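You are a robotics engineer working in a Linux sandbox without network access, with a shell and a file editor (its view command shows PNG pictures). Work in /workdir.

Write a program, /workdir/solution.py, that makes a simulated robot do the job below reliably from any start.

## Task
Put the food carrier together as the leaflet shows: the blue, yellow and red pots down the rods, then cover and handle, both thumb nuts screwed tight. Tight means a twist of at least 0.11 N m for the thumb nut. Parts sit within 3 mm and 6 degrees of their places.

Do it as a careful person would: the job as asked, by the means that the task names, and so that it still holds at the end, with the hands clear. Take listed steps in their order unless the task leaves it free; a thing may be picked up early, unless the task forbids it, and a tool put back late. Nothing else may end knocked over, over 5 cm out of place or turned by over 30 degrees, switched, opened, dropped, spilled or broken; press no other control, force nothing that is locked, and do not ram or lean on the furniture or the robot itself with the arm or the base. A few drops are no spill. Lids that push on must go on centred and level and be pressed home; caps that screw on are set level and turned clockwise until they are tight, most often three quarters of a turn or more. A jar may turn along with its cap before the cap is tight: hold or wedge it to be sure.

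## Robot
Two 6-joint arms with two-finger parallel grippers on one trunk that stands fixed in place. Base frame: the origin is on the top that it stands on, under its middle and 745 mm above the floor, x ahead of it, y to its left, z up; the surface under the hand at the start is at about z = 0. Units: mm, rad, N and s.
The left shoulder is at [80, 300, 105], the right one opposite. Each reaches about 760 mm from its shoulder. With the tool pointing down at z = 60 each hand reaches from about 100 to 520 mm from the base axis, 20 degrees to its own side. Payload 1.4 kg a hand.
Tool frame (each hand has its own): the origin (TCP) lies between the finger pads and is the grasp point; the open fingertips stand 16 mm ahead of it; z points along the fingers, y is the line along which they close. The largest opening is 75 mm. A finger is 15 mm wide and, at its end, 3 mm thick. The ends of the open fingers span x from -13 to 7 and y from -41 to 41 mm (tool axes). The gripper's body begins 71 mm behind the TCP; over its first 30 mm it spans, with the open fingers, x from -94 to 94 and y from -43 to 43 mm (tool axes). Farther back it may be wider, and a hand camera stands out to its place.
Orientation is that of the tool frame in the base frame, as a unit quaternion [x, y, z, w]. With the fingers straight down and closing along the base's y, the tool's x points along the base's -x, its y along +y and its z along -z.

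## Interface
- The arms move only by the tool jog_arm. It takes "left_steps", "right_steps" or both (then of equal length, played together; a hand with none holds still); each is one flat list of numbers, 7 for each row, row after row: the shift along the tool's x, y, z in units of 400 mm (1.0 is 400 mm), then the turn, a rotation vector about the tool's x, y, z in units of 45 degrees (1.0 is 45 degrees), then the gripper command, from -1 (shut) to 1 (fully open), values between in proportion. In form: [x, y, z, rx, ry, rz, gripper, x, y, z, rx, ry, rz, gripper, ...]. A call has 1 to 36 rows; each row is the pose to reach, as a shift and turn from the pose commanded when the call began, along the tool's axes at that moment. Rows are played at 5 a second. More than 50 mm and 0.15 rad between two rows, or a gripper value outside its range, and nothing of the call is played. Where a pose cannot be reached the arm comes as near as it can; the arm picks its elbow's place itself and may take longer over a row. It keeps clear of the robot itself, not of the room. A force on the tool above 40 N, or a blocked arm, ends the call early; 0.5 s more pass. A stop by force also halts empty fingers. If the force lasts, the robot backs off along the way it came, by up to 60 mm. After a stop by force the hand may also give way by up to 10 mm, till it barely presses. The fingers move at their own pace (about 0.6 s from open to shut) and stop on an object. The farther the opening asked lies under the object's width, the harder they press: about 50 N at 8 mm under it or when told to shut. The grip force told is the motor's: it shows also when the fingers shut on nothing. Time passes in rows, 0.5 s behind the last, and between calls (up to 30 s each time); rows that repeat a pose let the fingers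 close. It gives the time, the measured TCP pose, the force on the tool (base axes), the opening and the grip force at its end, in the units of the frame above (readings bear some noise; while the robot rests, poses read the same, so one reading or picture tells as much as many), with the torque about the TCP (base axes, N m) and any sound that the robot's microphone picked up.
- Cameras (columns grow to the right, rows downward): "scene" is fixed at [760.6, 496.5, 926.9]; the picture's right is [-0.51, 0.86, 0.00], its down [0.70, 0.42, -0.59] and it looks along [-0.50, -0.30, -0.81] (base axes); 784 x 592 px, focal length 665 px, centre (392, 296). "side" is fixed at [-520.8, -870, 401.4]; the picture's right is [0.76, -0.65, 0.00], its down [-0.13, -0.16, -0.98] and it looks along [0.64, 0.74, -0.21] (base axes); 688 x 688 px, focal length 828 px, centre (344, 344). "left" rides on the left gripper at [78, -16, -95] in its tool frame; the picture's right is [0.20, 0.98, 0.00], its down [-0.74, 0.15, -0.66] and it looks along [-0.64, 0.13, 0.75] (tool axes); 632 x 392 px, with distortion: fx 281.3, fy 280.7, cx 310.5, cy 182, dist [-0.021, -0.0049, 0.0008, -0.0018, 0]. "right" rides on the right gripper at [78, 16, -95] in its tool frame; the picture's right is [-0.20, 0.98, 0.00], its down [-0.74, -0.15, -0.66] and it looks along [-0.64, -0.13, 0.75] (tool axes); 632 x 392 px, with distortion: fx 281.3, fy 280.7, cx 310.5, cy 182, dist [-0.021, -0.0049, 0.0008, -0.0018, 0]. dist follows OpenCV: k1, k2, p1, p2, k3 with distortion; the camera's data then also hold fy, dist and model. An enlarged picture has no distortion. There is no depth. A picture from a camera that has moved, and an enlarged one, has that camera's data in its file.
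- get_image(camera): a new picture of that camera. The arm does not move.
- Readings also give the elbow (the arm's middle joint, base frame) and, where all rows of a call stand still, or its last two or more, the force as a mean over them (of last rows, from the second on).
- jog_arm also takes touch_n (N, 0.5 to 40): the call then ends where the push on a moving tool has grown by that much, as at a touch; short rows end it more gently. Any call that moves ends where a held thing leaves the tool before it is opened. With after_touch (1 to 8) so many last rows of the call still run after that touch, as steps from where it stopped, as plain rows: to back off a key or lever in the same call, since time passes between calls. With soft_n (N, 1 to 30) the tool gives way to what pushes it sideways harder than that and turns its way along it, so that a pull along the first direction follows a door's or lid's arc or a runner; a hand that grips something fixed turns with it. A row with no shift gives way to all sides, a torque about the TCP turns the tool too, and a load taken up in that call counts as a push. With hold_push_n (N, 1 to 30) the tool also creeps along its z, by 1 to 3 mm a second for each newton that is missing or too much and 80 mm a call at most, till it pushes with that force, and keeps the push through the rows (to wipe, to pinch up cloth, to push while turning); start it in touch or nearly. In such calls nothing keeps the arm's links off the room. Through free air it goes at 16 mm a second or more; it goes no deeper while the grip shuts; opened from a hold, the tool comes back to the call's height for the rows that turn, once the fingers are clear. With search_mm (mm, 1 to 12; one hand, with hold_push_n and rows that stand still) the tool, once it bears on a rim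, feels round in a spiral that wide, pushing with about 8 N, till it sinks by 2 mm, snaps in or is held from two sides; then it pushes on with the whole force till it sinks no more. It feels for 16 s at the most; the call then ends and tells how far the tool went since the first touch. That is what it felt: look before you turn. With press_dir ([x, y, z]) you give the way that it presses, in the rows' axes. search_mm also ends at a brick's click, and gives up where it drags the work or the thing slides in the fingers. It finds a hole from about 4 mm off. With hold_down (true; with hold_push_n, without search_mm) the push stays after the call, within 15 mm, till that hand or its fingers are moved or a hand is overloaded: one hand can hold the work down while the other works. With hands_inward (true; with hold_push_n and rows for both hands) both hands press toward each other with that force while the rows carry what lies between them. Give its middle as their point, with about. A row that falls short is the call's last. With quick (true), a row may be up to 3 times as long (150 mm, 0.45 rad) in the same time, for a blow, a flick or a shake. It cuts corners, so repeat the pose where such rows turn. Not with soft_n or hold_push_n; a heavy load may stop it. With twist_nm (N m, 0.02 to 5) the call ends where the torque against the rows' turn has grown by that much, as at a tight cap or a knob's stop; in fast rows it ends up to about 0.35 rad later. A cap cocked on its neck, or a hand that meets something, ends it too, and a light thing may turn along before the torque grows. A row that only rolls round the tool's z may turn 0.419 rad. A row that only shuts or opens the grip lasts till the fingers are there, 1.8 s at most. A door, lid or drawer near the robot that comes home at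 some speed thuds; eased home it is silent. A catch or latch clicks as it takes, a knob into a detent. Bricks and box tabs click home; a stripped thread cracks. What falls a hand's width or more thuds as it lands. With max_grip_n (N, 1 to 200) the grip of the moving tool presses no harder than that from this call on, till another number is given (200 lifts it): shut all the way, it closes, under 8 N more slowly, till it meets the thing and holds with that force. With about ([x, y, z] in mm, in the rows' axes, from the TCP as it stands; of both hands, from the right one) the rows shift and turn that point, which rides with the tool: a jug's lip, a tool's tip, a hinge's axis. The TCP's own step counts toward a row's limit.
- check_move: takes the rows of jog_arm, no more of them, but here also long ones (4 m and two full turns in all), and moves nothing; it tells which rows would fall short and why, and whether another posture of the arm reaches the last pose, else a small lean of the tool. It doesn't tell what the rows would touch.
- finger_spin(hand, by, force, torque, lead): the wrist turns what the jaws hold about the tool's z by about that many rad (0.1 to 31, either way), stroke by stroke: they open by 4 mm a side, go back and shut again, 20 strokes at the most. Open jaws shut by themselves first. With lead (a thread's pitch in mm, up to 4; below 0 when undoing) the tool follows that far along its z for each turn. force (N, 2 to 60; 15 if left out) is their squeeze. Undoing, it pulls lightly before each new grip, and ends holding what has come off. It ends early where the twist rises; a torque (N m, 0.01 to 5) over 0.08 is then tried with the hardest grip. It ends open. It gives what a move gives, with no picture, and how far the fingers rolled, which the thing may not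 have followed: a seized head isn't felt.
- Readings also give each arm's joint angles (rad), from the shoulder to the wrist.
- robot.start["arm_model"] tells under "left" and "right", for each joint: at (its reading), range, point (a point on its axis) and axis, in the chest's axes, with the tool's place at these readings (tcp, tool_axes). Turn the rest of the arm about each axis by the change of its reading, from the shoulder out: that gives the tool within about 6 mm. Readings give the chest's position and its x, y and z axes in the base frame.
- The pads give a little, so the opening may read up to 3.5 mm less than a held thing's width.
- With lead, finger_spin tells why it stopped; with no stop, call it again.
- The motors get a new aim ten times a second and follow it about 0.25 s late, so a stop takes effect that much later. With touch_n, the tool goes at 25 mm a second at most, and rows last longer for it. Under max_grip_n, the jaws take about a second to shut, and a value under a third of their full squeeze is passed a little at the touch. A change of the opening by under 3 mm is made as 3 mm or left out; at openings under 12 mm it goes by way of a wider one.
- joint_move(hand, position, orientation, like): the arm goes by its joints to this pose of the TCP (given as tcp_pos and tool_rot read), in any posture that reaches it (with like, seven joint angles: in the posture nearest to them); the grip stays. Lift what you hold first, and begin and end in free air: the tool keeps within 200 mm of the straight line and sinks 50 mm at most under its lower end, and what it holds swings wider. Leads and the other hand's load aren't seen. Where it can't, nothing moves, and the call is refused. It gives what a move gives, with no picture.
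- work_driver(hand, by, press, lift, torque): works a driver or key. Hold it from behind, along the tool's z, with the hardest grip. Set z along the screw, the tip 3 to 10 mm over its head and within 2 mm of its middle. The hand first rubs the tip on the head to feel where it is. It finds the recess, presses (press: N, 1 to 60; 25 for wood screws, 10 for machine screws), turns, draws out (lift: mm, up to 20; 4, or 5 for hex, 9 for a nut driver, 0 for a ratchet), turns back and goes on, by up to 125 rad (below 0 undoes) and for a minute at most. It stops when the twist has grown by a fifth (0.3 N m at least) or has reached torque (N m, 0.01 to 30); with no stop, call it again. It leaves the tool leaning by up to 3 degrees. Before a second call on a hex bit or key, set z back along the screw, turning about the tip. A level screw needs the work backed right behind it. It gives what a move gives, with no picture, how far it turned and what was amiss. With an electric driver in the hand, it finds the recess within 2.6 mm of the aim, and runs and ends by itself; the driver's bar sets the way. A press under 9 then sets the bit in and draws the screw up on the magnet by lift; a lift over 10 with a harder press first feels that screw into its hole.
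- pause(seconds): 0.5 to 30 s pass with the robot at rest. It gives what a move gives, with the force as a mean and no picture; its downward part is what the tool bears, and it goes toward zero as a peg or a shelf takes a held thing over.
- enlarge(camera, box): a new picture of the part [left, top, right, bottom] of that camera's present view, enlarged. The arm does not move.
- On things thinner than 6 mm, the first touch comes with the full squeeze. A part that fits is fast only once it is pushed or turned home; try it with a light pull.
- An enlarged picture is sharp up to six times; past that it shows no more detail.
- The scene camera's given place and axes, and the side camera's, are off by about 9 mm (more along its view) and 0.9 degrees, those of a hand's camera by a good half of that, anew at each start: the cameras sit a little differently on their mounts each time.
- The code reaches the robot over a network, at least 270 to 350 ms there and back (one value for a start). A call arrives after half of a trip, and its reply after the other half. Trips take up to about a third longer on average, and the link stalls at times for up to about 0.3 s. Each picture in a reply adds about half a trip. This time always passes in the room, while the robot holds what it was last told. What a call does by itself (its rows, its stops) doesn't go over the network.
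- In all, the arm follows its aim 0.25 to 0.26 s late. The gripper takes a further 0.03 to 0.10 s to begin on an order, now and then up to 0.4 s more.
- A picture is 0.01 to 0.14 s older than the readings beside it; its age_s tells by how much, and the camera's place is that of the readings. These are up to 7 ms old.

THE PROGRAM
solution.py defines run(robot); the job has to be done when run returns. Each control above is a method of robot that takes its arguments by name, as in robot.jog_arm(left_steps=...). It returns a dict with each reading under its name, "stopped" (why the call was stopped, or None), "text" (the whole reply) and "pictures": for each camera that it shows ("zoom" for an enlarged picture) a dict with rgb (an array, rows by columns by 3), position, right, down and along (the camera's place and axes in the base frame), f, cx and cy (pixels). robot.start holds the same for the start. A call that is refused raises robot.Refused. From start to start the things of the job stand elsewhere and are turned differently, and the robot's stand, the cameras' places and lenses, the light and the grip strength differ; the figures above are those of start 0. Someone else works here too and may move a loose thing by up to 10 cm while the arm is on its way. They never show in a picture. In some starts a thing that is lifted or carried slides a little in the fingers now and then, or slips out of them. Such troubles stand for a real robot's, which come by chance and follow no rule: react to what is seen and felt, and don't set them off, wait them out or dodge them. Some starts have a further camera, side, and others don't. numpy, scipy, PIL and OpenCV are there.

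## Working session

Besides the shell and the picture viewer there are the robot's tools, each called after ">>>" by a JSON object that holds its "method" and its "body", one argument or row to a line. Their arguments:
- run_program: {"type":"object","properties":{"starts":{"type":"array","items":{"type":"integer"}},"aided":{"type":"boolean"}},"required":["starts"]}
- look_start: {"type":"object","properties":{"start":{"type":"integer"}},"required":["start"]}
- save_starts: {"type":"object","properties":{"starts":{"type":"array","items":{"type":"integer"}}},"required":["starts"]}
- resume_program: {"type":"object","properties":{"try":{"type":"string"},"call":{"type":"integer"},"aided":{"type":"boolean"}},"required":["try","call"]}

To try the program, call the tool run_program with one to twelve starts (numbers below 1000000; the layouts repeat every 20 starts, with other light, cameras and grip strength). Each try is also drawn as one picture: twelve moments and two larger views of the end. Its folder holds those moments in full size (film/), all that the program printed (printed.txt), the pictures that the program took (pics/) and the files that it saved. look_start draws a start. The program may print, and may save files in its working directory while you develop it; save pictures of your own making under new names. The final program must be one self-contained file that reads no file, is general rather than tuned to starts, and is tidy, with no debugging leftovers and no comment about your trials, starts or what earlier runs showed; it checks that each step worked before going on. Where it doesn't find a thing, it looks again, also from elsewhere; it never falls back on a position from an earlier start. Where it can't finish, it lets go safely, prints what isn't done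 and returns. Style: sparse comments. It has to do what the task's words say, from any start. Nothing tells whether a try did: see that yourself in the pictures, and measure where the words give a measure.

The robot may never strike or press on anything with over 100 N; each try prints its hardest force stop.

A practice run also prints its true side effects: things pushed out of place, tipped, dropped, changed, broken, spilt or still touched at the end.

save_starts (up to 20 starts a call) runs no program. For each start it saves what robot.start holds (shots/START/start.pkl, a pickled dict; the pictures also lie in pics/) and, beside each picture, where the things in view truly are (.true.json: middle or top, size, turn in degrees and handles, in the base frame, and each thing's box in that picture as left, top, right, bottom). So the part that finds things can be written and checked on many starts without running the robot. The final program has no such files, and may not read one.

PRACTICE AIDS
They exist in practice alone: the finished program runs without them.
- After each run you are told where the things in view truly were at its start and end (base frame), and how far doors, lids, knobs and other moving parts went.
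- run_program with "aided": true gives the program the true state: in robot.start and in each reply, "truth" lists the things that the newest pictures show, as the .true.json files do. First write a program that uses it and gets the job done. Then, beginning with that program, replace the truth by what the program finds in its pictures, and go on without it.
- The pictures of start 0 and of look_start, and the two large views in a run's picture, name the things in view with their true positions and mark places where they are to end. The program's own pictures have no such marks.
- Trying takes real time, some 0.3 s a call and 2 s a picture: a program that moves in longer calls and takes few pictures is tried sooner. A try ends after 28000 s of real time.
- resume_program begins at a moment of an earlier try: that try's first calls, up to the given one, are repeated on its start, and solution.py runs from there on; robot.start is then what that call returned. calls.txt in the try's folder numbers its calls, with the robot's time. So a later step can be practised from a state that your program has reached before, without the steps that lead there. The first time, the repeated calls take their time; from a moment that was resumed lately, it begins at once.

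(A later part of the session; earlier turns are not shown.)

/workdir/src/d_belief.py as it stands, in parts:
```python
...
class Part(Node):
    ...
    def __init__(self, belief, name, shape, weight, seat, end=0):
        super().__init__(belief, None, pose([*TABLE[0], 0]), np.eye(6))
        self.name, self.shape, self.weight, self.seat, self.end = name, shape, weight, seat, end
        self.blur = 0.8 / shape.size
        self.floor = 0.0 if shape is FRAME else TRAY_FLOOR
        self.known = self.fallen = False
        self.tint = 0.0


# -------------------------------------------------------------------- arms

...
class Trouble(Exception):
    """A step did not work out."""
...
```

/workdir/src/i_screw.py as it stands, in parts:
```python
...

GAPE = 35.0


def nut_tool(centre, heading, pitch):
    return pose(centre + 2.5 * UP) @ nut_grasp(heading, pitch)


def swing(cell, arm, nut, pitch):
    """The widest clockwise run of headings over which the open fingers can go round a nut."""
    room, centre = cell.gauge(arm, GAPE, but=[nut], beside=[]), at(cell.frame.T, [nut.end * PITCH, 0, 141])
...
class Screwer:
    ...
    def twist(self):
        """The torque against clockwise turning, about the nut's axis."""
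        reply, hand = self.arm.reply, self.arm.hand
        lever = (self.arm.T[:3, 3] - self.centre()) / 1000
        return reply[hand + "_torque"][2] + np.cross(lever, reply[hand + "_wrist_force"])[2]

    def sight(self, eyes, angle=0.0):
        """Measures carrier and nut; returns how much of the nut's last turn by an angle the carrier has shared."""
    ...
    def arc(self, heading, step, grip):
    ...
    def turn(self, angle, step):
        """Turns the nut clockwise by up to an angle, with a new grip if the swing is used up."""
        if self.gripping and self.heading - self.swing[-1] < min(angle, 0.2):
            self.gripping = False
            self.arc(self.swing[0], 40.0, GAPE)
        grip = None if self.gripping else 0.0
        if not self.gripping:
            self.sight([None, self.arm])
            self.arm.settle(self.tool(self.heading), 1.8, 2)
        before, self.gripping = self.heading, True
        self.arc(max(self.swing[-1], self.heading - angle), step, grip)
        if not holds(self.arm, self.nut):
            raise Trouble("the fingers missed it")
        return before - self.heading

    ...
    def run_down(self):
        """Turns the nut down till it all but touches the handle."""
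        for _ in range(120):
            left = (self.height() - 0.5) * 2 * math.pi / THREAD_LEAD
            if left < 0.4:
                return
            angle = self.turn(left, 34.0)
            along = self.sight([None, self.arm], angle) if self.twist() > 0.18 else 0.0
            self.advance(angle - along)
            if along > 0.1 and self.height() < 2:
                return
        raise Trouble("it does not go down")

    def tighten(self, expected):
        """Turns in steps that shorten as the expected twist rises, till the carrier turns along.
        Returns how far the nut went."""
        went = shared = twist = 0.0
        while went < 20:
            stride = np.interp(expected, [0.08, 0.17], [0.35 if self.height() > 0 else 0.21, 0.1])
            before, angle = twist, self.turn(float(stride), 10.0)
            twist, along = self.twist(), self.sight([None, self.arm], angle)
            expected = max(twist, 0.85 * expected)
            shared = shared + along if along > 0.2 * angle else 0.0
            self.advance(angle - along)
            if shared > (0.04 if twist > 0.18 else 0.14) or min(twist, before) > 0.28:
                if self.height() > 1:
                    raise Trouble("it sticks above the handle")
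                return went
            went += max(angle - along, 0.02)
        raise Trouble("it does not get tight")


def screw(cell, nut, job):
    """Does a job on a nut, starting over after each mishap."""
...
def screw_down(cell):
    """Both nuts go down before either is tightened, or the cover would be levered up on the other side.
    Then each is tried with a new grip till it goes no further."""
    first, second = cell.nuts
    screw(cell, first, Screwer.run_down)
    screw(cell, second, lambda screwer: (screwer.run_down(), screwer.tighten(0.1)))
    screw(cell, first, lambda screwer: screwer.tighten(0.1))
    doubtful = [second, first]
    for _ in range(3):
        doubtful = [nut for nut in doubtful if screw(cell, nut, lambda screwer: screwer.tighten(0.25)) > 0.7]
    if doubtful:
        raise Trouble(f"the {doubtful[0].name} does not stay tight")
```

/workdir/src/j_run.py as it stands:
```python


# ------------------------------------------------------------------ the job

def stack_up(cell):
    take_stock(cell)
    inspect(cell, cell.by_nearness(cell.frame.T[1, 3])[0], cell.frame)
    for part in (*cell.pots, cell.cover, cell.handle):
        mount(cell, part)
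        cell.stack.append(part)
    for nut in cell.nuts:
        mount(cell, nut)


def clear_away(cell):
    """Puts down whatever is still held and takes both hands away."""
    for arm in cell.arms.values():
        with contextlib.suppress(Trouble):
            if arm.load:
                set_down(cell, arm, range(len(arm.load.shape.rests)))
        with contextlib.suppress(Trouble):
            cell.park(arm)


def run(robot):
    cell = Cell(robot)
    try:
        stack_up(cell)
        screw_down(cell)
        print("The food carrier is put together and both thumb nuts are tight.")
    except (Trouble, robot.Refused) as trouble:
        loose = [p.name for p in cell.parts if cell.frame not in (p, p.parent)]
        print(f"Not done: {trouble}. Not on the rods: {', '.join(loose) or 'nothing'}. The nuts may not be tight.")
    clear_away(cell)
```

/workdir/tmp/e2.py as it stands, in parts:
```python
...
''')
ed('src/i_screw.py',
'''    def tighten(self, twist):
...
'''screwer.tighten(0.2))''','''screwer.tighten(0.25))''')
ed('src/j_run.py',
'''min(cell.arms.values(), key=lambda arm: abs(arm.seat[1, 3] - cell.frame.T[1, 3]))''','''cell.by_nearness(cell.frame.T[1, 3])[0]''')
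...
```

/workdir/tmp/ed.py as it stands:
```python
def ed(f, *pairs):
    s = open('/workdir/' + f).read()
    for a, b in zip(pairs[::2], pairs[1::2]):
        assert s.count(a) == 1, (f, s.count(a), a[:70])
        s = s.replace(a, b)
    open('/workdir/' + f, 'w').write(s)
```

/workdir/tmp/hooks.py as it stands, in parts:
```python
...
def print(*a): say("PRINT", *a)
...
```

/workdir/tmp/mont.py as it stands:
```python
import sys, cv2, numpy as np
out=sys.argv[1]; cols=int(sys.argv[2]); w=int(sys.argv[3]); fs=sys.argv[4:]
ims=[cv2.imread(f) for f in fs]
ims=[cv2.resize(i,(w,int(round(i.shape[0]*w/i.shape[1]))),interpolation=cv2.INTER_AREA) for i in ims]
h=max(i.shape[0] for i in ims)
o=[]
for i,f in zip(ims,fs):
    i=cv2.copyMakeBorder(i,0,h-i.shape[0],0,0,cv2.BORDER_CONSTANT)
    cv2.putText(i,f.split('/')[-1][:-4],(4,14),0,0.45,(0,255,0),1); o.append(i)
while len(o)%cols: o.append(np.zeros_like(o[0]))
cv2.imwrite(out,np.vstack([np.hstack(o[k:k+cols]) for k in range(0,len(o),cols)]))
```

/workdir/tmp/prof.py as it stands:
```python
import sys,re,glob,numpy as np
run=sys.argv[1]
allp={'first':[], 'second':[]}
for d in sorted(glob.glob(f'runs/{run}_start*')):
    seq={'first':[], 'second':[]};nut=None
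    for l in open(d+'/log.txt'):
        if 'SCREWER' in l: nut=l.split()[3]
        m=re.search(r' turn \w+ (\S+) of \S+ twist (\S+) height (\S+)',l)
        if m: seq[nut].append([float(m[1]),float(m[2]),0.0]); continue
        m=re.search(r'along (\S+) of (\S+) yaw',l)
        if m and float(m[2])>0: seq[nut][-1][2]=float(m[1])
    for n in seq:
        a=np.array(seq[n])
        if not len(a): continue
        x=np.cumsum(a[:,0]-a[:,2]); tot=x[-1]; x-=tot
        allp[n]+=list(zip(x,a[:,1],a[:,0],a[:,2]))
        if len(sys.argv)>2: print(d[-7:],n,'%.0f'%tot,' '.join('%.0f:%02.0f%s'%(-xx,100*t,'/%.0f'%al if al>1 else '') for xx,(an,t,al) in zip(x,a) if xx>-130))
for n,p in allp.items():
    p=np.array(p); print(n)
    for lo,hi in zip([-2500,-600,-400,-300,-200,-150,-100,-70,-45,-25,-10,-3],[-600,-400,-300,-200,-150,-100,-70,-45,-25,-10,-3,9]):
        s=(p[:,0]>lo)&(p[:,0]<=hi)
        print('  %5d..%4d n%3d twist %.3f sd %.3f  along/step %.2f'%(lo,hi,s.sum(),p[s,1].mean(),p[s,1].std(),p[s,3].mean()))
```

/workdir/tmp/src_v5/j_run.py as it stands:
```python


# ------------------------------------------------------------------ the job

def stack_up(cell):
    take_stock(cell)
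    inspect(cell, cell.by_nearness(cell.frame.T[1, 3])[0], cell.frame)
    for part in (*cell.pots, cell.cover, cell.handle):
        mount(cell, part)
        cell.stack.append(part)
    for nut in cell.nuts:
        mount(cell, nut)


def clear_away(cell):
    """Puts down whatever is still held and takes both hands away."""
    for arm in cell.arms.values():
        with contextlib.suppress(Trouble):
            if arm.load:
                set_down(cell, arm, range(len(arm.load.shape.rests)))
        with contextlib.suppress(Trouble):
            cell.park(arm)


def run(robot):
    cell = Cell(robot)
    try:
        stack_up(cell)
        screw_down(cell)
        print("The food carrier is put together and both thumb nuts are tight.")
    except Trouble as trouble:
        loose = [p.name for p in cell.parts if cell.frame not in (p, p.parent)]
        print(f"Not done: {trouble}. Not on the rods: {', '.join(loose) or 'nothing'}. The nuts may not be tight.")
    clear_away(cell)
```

View /workdir/tmp/a.png

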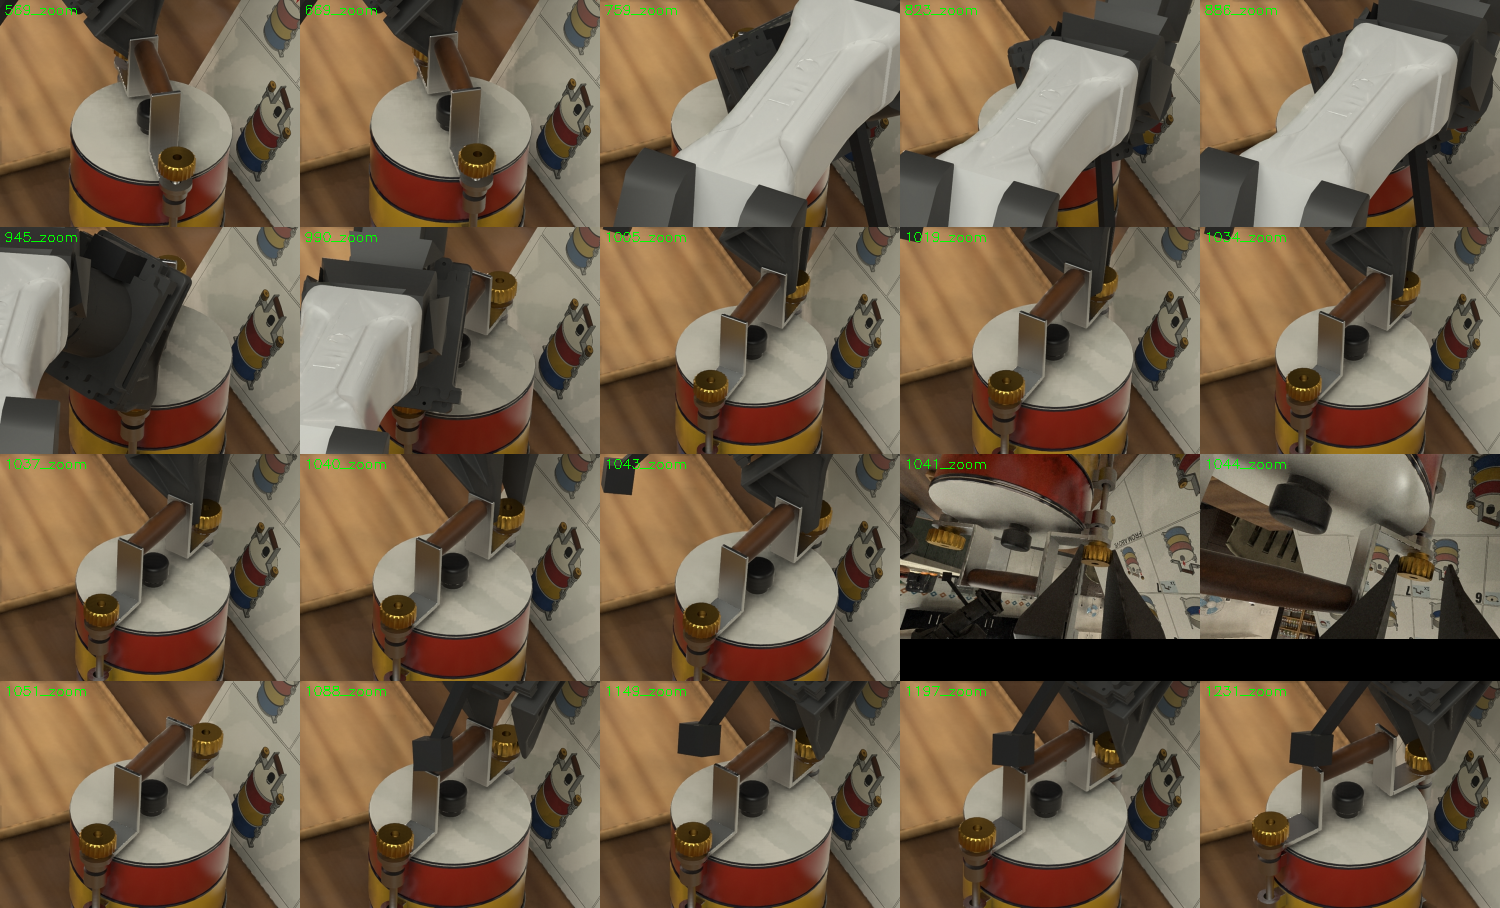

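```bash
cd /workdir && cp solution.py tmp/solution_032.py && cp -r src tmp/src_v6 && python3 tmp/prof.py 031 && python3 - <<'E'
import re,glob,numpy as np
net=[]
for d in sorted(glob.glob('runs/03[01]_start*')):
    tw={'first':[], 'second':[]}; stops={'first':[], 'second':[]}; idle={'first':[], 'second':[]}; nut=None; hands={'first':[], 'second':[]}
    for l in open(d+'/log.txt'):
        if 'SCREWER' in l: nut=l.split()[3]; hands[nut].append(l.split()[6][0])
        m=re.search(r' turn \w+ (\S+) of (\S+) twist (\S+) height (\S+)',l)
        if m and float(m[2])>25: idle[nut].append(float(m[3]))
        m=re.search(r'TIGHT (\w+).* twist (\S+)',l)
        if m: stops[m[1]].append(float(m[2]))
    print(d[5:], ' | '.join('%s idle %.3f stops %s net %.2f'%(''.join(hands[n]),np.median(idle[n]),stops[n],np.mean(stops[n])-np.median(idle[n])) for n in stops if stops[n]))
    net+=[np.mean(stops[n])-np.median(idle[n]) for n in stops if stops[n]]
print(np.sort(net).round(2))
E
cat tmp/t6.py
```

```text
first
  -2500..-600 n203 twist 0.032 sd 0.036  along/step 0.01
   -600..-400 n 57 twist 0.045 sd 0.034  along/step 0.05
   -400..-300 n 65 twist 0.045 sd 0.041  along/step 0.03
   -300..-200 n 88 twist 0.069 sd 0.038  along/step 0.01
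   -200..-150 n 48 twist 0.075 sd 0.043  along/step 0.04
   -150..-100 n 59 twist 0.094 sd 0.043  along/step 0.12
   -100.. -70 n 40 twist 0.100 sd 0.053  along/step 0.15
    -70.. -45 n 36 twist 0.121 sd 0.037  along/step 0.08
    -45.. -25 n 38 twist 0.147 sd 0.070  along/step 0.41
    -25.. -10 n 29 twist 0.135 sd 0.081  along/step 0.24
    -10..  -3 n 18 twist 0.151 sd 0.125  along/step 0.83
     -3..   9 n 28 twist 0.284 sd 0.089  along/step 2.66
second
  -2500..-600 n250 twist 0.040 sd 0.041  along/step 0.01
   -600..-400 n105 twist 0.047 sd 0.042  along/step 0.06
   -400..-300 n 74 twist 0.039 sd 0.044  along/step 0.03
   -300..-200 n 88 twist 0.042 sd 0.039  along/step 0.02
   -200..-150 n 47 twist 0.045 sd 0.046  along/step 0.02
   -150..-100 n 49 twist 0.064 sd 0.046  along/step 0.07
   -100.. -70 n 34 twist 0.076 sd 0.052  along/step 0.09
    -70.. -45 n 38 twist 0.129 sd 0.063  along/step 0.18
    -45.. -25 n 49 twist 0.174 sd 0.068  along/step 0.52
    -25.. -10 n 39 twist 0.153 sd 0.082  along/step 0.85
    -10..  -3 n 19 twist 0.113 sd 0.135  along/step 0.67
     -3..   9 n 22 twist 0.296 sd 0.089  along/step 1.96
030_start0 lll idle 0.051 stops [0.212, 0.247] net 0.18 | rr idle 0.028 stops [0.222, 0.334] net 0.25
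030_start1 lll idle 0.036 stops [0.296, 0.248] net 0.24 | rr idle 0.051 stops [0.207, 0.321] net 0.21
030_start10 lll idle 0.037 stops [0.431, 0.396] net 0.38 | ll idle 0.033 stops [0.278, 0.294] net 0.25
030_start13 lll idle 0.019 stops [0.208, 0.218] net 0.19 | rr idle 0.059 stops [0.412, 0.294] net 0.29
030_start14 lll idle 0.035 stops [0.267, 0.344] net 0.27 | rr idle 0.056 stops [0.249, 0.267] net 0.20
030_start15 
030_start16 lll idle 0.041 stops [0.383, 0.281] net 0.29 | rr idle 0.040 stops [0.286, 0.303] net 0.25
030_start17 lll idle 0.013 stops [0.197, 0.274] net 0.22 | rr idle 0.040 stops [0.219, 0.276] net 0.21
030_start18 lll idle 0.020 stops [0.17, 0.32] net 0.23 | rr idle 0.035 stops [0.207, 0.477] net 0.31
030_start19 lll idle 0.031 stops [0.215, 0.245] net 0.20 | rr idle 0.049 stops [0.197, 0.18] net 0.14
030_start3 
030_start5 lll idle 0.051 stops [0.286, 0.234] net 0.21 | ll idle 0.053 stops [0.194, 0.265] net 0.18
031_start42 lll idle 0.030 stops [0.235, 0.434] net 0.30 | ll idle 0.014 stops [0.182, 0.23] net 0.19
031_start43 lll idle 0.037 stops [0.227, 0.187] net 0.17 | rr idle 0.041 stops [0.19, 0.243] net 0.18
031_start44 lll idle 0.050 stops [0.333, 0.252] net 0.24 | rr idle 0.037 stops [0.252, 0.294] net 0.24
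031_start46 lll idle 0.039 stops [0.24, 0.322] net 0.24 | rr idle 0.046 stops [0.249, 0.401] net 0.28
031_start47 lll idle 0.039 stops [0.326, 0.322] net 0.29 | rr idle 0.036 stops [0.244, 0.217] net 0.19
031_start48 lll idle 0.025 stops [0.347, 0.247] net 0.27 | rr idle 0.046 stops [0.221, 0.5] net 0.31
031_start49 lll idle 0.041 stops [0.25, 0.294] net 0.23 | rr idle 0.042 stops [0.244, 0.322] net 0.24
031_start50 lll idle 0.037 stops [0.324, 0.363] net 0.31 | ll idle 0.027 stops [0.305, 0.424] net 0.34
031_start51 lll idle 0.030 stops [0.397, 0.233] net 0.29 | rr idle 0.043 stops [0.215, 0.325] net 0.23
031_start52 lll idle 0.038 stops [0.263, 0.272] net 0.23 | rr idle 0.061 stops [0.235, 0.276] net 0.19
031_start55 lll idle 0.022 stops [0.212, 0.332] net 0.25 | rr idle 0.036 stops [0.305, 0.256] net 0.24
031_start58 lll idle 0.029 stops [0.377, 0.251] net 0.29 | rr idle 0.057 stops [0.25, 0.291] net 0.21
[0.14 0.17 0.18 0.18 0.18 0.19 0.19 0.19 0.19 0.2  0.2  0.21 0.21 0.21
 0.21 0.22 0.22 0.23 0.23 0.23 0.24 0.24 0.24 0.24 0.24 0.24 0.25 0.25
 0.25 0.25 0.27 0.27 0.28 0.29 0.29 0.29 0.29 0.29 0.3  0.31 0.31 0.31
 0.34 0.38]
exec(open('/workdir/tmp/off.py').read())
import time,sys
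class Mock:
    Refused=ValueError
    def __init__(s,cell):
        s.cell=cell; s.T={h:a.command.copy() for h,a in cell.arms.items()}; s.g={h:a.opening for h,a in cell.arms.items()}; s.calls=0; s.t=0; s.turned={1:0,-1:0}; s.tw=0
    def reply(s):
        r=dict(stopped=None,text='')
        for h in s.T:
            r[h+'_tcp_pos']=s.T[h][:3,3]; r[h+'_tool_rot']=Rotation.from_matrix(s.T[h][:3,:3]).as_quat(); r[h+'_finger_gap']=s.g[h]; r[h+'_torque']=[0,0,s.tw]; r[h+'_wrist_force']=[0,0,0]
        return r
    def pause(s,seconds): return s.reply()
    def jog_arm(s,**k):
        (key,rows),=k.items(); h=key.split('_')[0]; rows=np.reshape(rows,(-1,7)); s.calls+=1; s.t+=0.2*len(rows)+0.9
        A=s.T[h]; s.T[h]=A@pose(rows[-1,:3]*400,turn(rows[-1,3:6]*math.pi/4)); s.g[h]=max((rows[-1,6]+1)*37.5,24.3)
        s.tw=0.05
        if s.g[h]<25:
            end=1 if (inv(s.cell.frame.T)@s.T[h])[0,3]>0 else -1
            hd=lambda T: math.atan2(-T[0,1],T[1,1]); s.turned[end]+=wrap(hd(A)-hd(s.T[h]))
            s.tw=0.05+np.clip((s.turned[end]-5.6*6.28)/2.4*0.22,0,0.22)
        return s.reply()
for n in sys.argv[1:]:
    cell=loadcp(f'/workdir/runs/029_start{n}/cp_second.pkl'); m=Mock(cell); cell.robot=m
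    for a in cell.arms.values(): a.robot=m
    looks=[0]
    def look(self,eyes,angle=0): looks[0]+=1; m.t+=1.5; return angle*(m.tw>0.26)
    Screwer.sight=look
    init=Screwer.__dict__.get('_i',Screwer.__init__); Screwer._i=init
    def ini(self,*a): t=time.time(); init(self,*a); print(' screwer',self.nut.name,self.arm.hand,round(math.degrees(self.pitch)),np.degrees(self.swing[[0,-1]]).round(),'%.1fs'%(time.time()-t),'calls',m.calls,'t',round(m.t))
    Screwer.__init__=ini
    try: screw_down(cell)
    except Trouble as e: print('FAIL',e)
    print(n,'frame',cell.frame.T[:2,3],math.degrees(yaw_of(cell.frame.T)),'calls',m.calls,'looks',looks,'t',m.t,m.turned)
```

```bash
cd /workdir && rm -f tmp/a.png; python3 tmp/mont.py tmp/a.png 3 520 runs/032_start103/pics/{1034,1040,1043,1035,1041,1044}_zoom.png; python3 - <<'E'
import json
for n in (1034,1037,1040,1043,1051):
    j=json.load(open(f'/workdir/runs/032_start103/pics/{n}_zoom.json')); print(n,{k:j[k] for k in ('f','cx','cy')})
E
```

```text
1034 {'f': 4653.9, 'cx': 108.7, 'cy': 722.3}
1037 {'f': 4620.2, 'cx': 107.9, 'cy': 722.1}
1040 {'f': 4766.8, 'cx': 96.0, 'cy': 738.5}
1043 {'f': 4863.1, 'cx': 87.0, 'cy': 747.5}
1051 {'f': 4867.1, 'cx': 89.8, 'cy': 744.9}
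```

View /workdir/tmp/a.png

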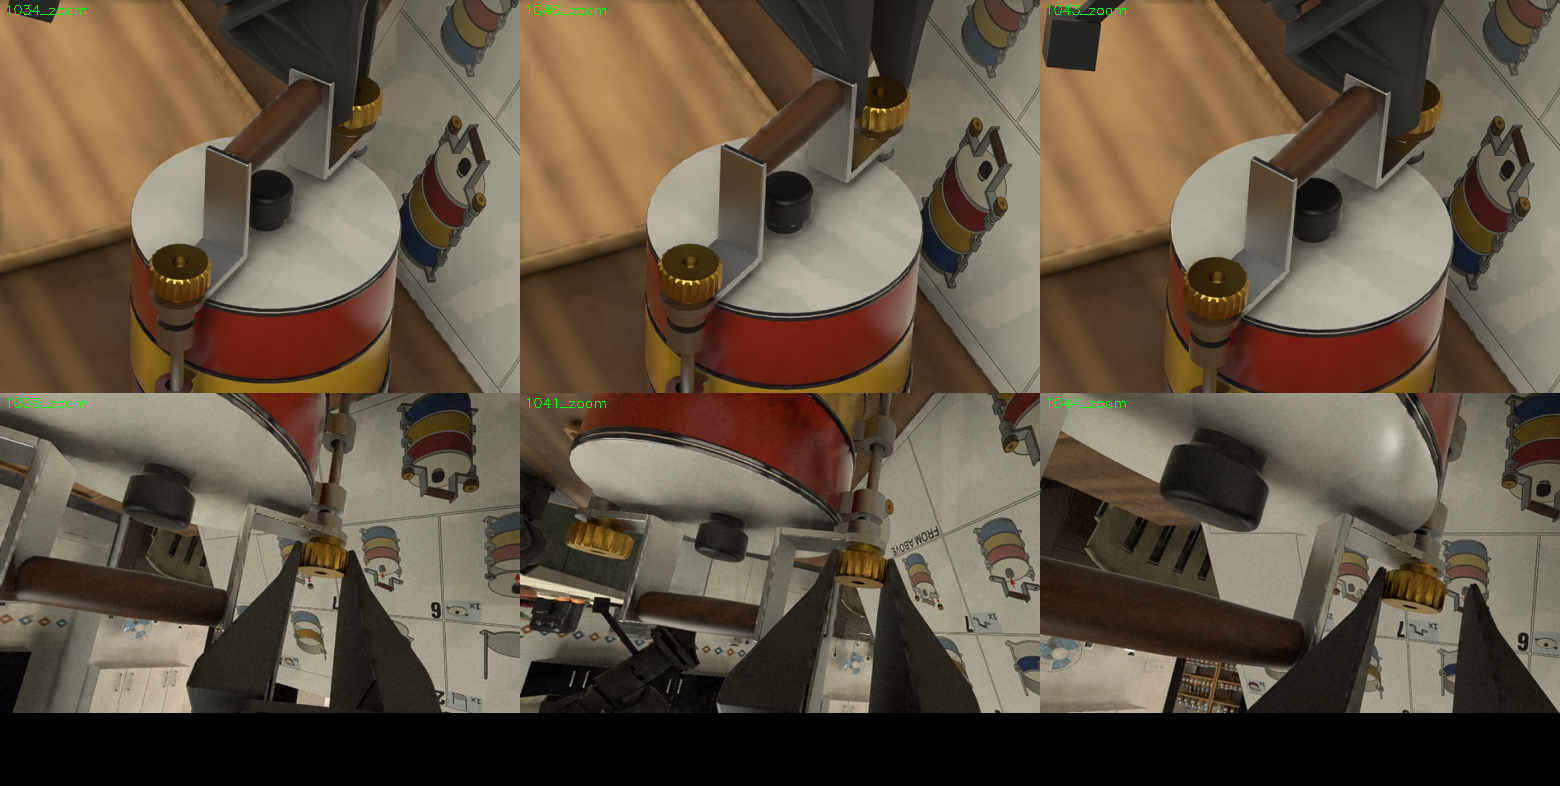

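```bash
cd /workdir && python3 - <<'E'
import sys; sys.path.insert(0,'tmp')
from ed import ed
ed('src/d_belief.py', '''        self.tint = 0.0
''', '''        self.tint = 0.0
        # For a nut: the twists read while it ran free, and those read where it stopped.
        self.idle, self.stops = [], []
''')
ed('src/i_screw.py',
'''GAPE = 35.0

''', '''GAPE = 35.0
TIGHT = 0.11


def tightness(nut):
    """The twist (N m) at a nut's last stops, less what the joints' friction adds to the reading."""
    return np.mean(nut.stops[-2:]) - np.median(nut.idle or [0.0])

''',
'''            self.gripping = False
            self.arc(self.swing[0], 40.0, GAPE)
''', '''            fresh = swing(self.cell, self.arm, self.nut, self.pitch)
            if len(fresh) > 3 and fresh[-1] - 0.3 < self.heading < fresh[0]:
                self.swing = fresh
            self.gripping = False
            self.arc(self.swing[0], 40.0, GAPE)
''',
'''            along = self.sight([None, self.arm], angle) if self.twist() > 0.18 else 0.0
''', '''            self.nut.idle.append(self.twist())
            along = self.sight([None, self.arm], angle) if self.twist() > 0.18 else 0.0
''',
'''                    raise Trouble("it sticks above the handle")
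''', '''                    raise Trouble("it sticks above the handle")
                self.nut.stops.append(twist)
''',
'''Then each is tried with a new grip till it goes no further."""''', '''Then each is tried with a new grip till it is tight and goes no further."""''',
'''        doubtful = [nut for nut in doubtful if screw(cell, nut, lambda screwer: screwer.tighten(0.25)) > 0.7]
''', '''        doubtful = [nut for nut in doubtful
                    if screw(cell, nut, lambda screwer: screwer.tighten(0.25)) > 0.7 or tightness(nut) < TIGHT]
''')
ed('src/j_run.py', '''        print("The food carrier is put together and both thumb nuts are tight.")
''', '''        twists = " and ".join(f"{tightness(nut):.2f}" for nut in cell.nuts)
        print(f"The food carrier is put together; the thumb nuts are tight at {twists} N m.")
''')
E
./build.sh && cat tmp/off.py && sed -e 's#runs/029_start{n}#runs/031_start{n}#' -e 's#m=Mock(cell); cell.robot=m#m=Mock(cell); cell.robot=m; [(setattr(p,"idle",[]),setattr(p,"stops",[])) for p in cell.parts]#' -e "s#'t',m.t,m.turned)#'t',m.t,m.turned,[round(tightness(x),2) for x in cell.nuts])#" tmp/t6.py > tmp/t6b.py && python3 tmp/t6b.py 42 43 48 52 2>&1 | tail -32
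```

```text
import glob
exec("".join(open(f).read() for f in sorted(glob.glob('/workdir/src/*.py')))); exec(open('/workdir/tmp/dev.py').read())
class Fake:
    Refused=ValueError
    def __init__(s,n): s.start=pickle.load(open(f'/workdir/shots/{n}/start.pkl','rb'))
def truths(n):
    out={}
    for cam in ('scene','side','left','right'):
        try: tr=json.load(open(f'/workdir/shots/{n}/pics/000_{cam}.true.json'))
        except FileNotFoundError: continue
        for t in (tr if isinstance(tr,list) else tr['things']): out[t['name'],tuple(t['centre'])]=t
    return list(out.values())
def fake_cell(n, stacked=5):
    cell=Cell(Fake(n)); tr=truths(n)
    def get(name,z,k=0):
        t=[t for t in tr if t['name']==name][k]; return pose([*t['centre'][:2],z],rz(math.radians(t['yaw'])))
    cell.frame.local=get('carrier frame',0); cell.frame.known=True
    for k,(p,nm) in enumerate(zip([*cell.pots,cell.cover,cell.handle],['blue enamel pot','yellow enamel pot','red enamel pot','enamel cover','carrying handle'])):
        if k<3: p.seat=6+40*k
        p.known=True
        if k<stacked: p.restart(cell.frame,pose([0,0,p.seat]),SEATED); cell.stack.append(p)
        else: p.local=get(nm,5)
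    for k,p in enumerate(cell.nuts): p.local=pose(get('thumb nut',5,k)[:3,3]); p.known=True
    cell.trays_seen=[inv(cell.scene.T)@get(nm,0)@pose(R=rz(math.pi/2)) for nm in ('cover tray','pot tray')]
    cell.far_edge=495
    return cell
def loadview(path):
    pic=json.load(open(path.replace('.png','.json'))); pic['rgb']=cv2.imread(path)[:,:,::-1].copy(); return View(pic)
def loadcp(path):
    SH=dict(POT=POT, COVER=COVER, HANDLE=HANDLE, FRAME=FRAME, NUT=NUT)
    class Up(pickle.Unpickler):
        def persistent_load(self, k): return None if k == "robot" else globals()[k[6:]] if k.startswith("class ") else SH[k]
    return Up(open(path, "rb")).load()[0]
np.set_printoptions(precision=2, suppress=True, linewidth=200)
 screwer first thumb nut left 25 [ 26. -19.] 0.2s calls 0 t 2
 screwer second thumb nut left 30 [ 34. -91.] 0.4s calls 84 t 372
 screwer first thumb nut left 25 [ 26. -19.] 0.2s calls 156 t 800
 screwer second thumb nut left 30 [ 34. -91.] 0.4s calls 210 t 1058
 screwer first thumb nut left 25 [ 26. -19.] 0.2s calls 216 t 1082
42 frame [384.87 116.55] 2.8949306256944913 calls 222 looks [156] t 1102.799999999999 {1: 37.6287631926593, -1: 37.62163761604005} [np.float64(0.22), np.float64(0.22)]
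 screwer first thumb nut left 40 [  6. -74.] 0.2s calls 0 t 2
 screwer second thumb nut right 50 [106.  -4.] 0.3s calls 50 t 276
 screwer first thumb nut left 40 [  6. -74.] 0.2s calls 126 t 715
 screwer second thumb nut right 50 [106.  -4.] 0.3s calls 171 t 936
 screwer first thumb nut left 40 [  6. -74.] 0.2s calls 179 t 966
43 frame [399.29 175.37] 81.15669228802584 calls 186 looks [131] t 991.5000000000001 {1: 37.596076020002364, -1: 37.56457354871583} [np.float64(0.22), np.float64(0.21)]
 screwer first thumb nut left 35 [ 14. -91.] 0.3s calls 0 t 2
 screwer second thumb nut right 35 [104. -11.] 0.4s calls 39 t 244
 screwer first thumb nut left 35 [ 14. -91.] 0.3s calls 114 t 673
 screwer second thumb nut right 35 [104. -11.] 0.4s calls 159 t 895
 screwer first thumb nut left 35 [ 14. -91.] 0.3s calls 166 t 924
48 frame [374.29  74.18] 90.9300768875507 calls 173 looks [126] t 951.2999999999992 {1: 37.63764062786306, -1: 37.61331271979291} [np.float64(0.22), np.float64(0.22)]
 screwer first thumb nut left 30 [  4. -76.] 0.2s calls 0 t 2
 screwer second thumb nut right 50 [111.  -9.] 0.3s calls 49 t 274
 screwer first thumb nut left 30 [  4. -76.] 0.2s calls 125 t 722
 screwer second thumb nut right 50 [111.  -9.] 0.3s calls 171 t 948
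 screwer first thumb nut left 30 [  4. -76.] 0.2s calls 179 t 979
52 frame [382.68 165.43] 84.09297467966535 calls 186 looks [132] t 1005.4000000000009 {1: 37.58687688096456, -1: 37.6650537859137} [np.float64(0.22), np.float64(0.22)]
```

```bash
cd /workdir; grep -c "hooks\|pickle" solution.py
```

```text
0
```

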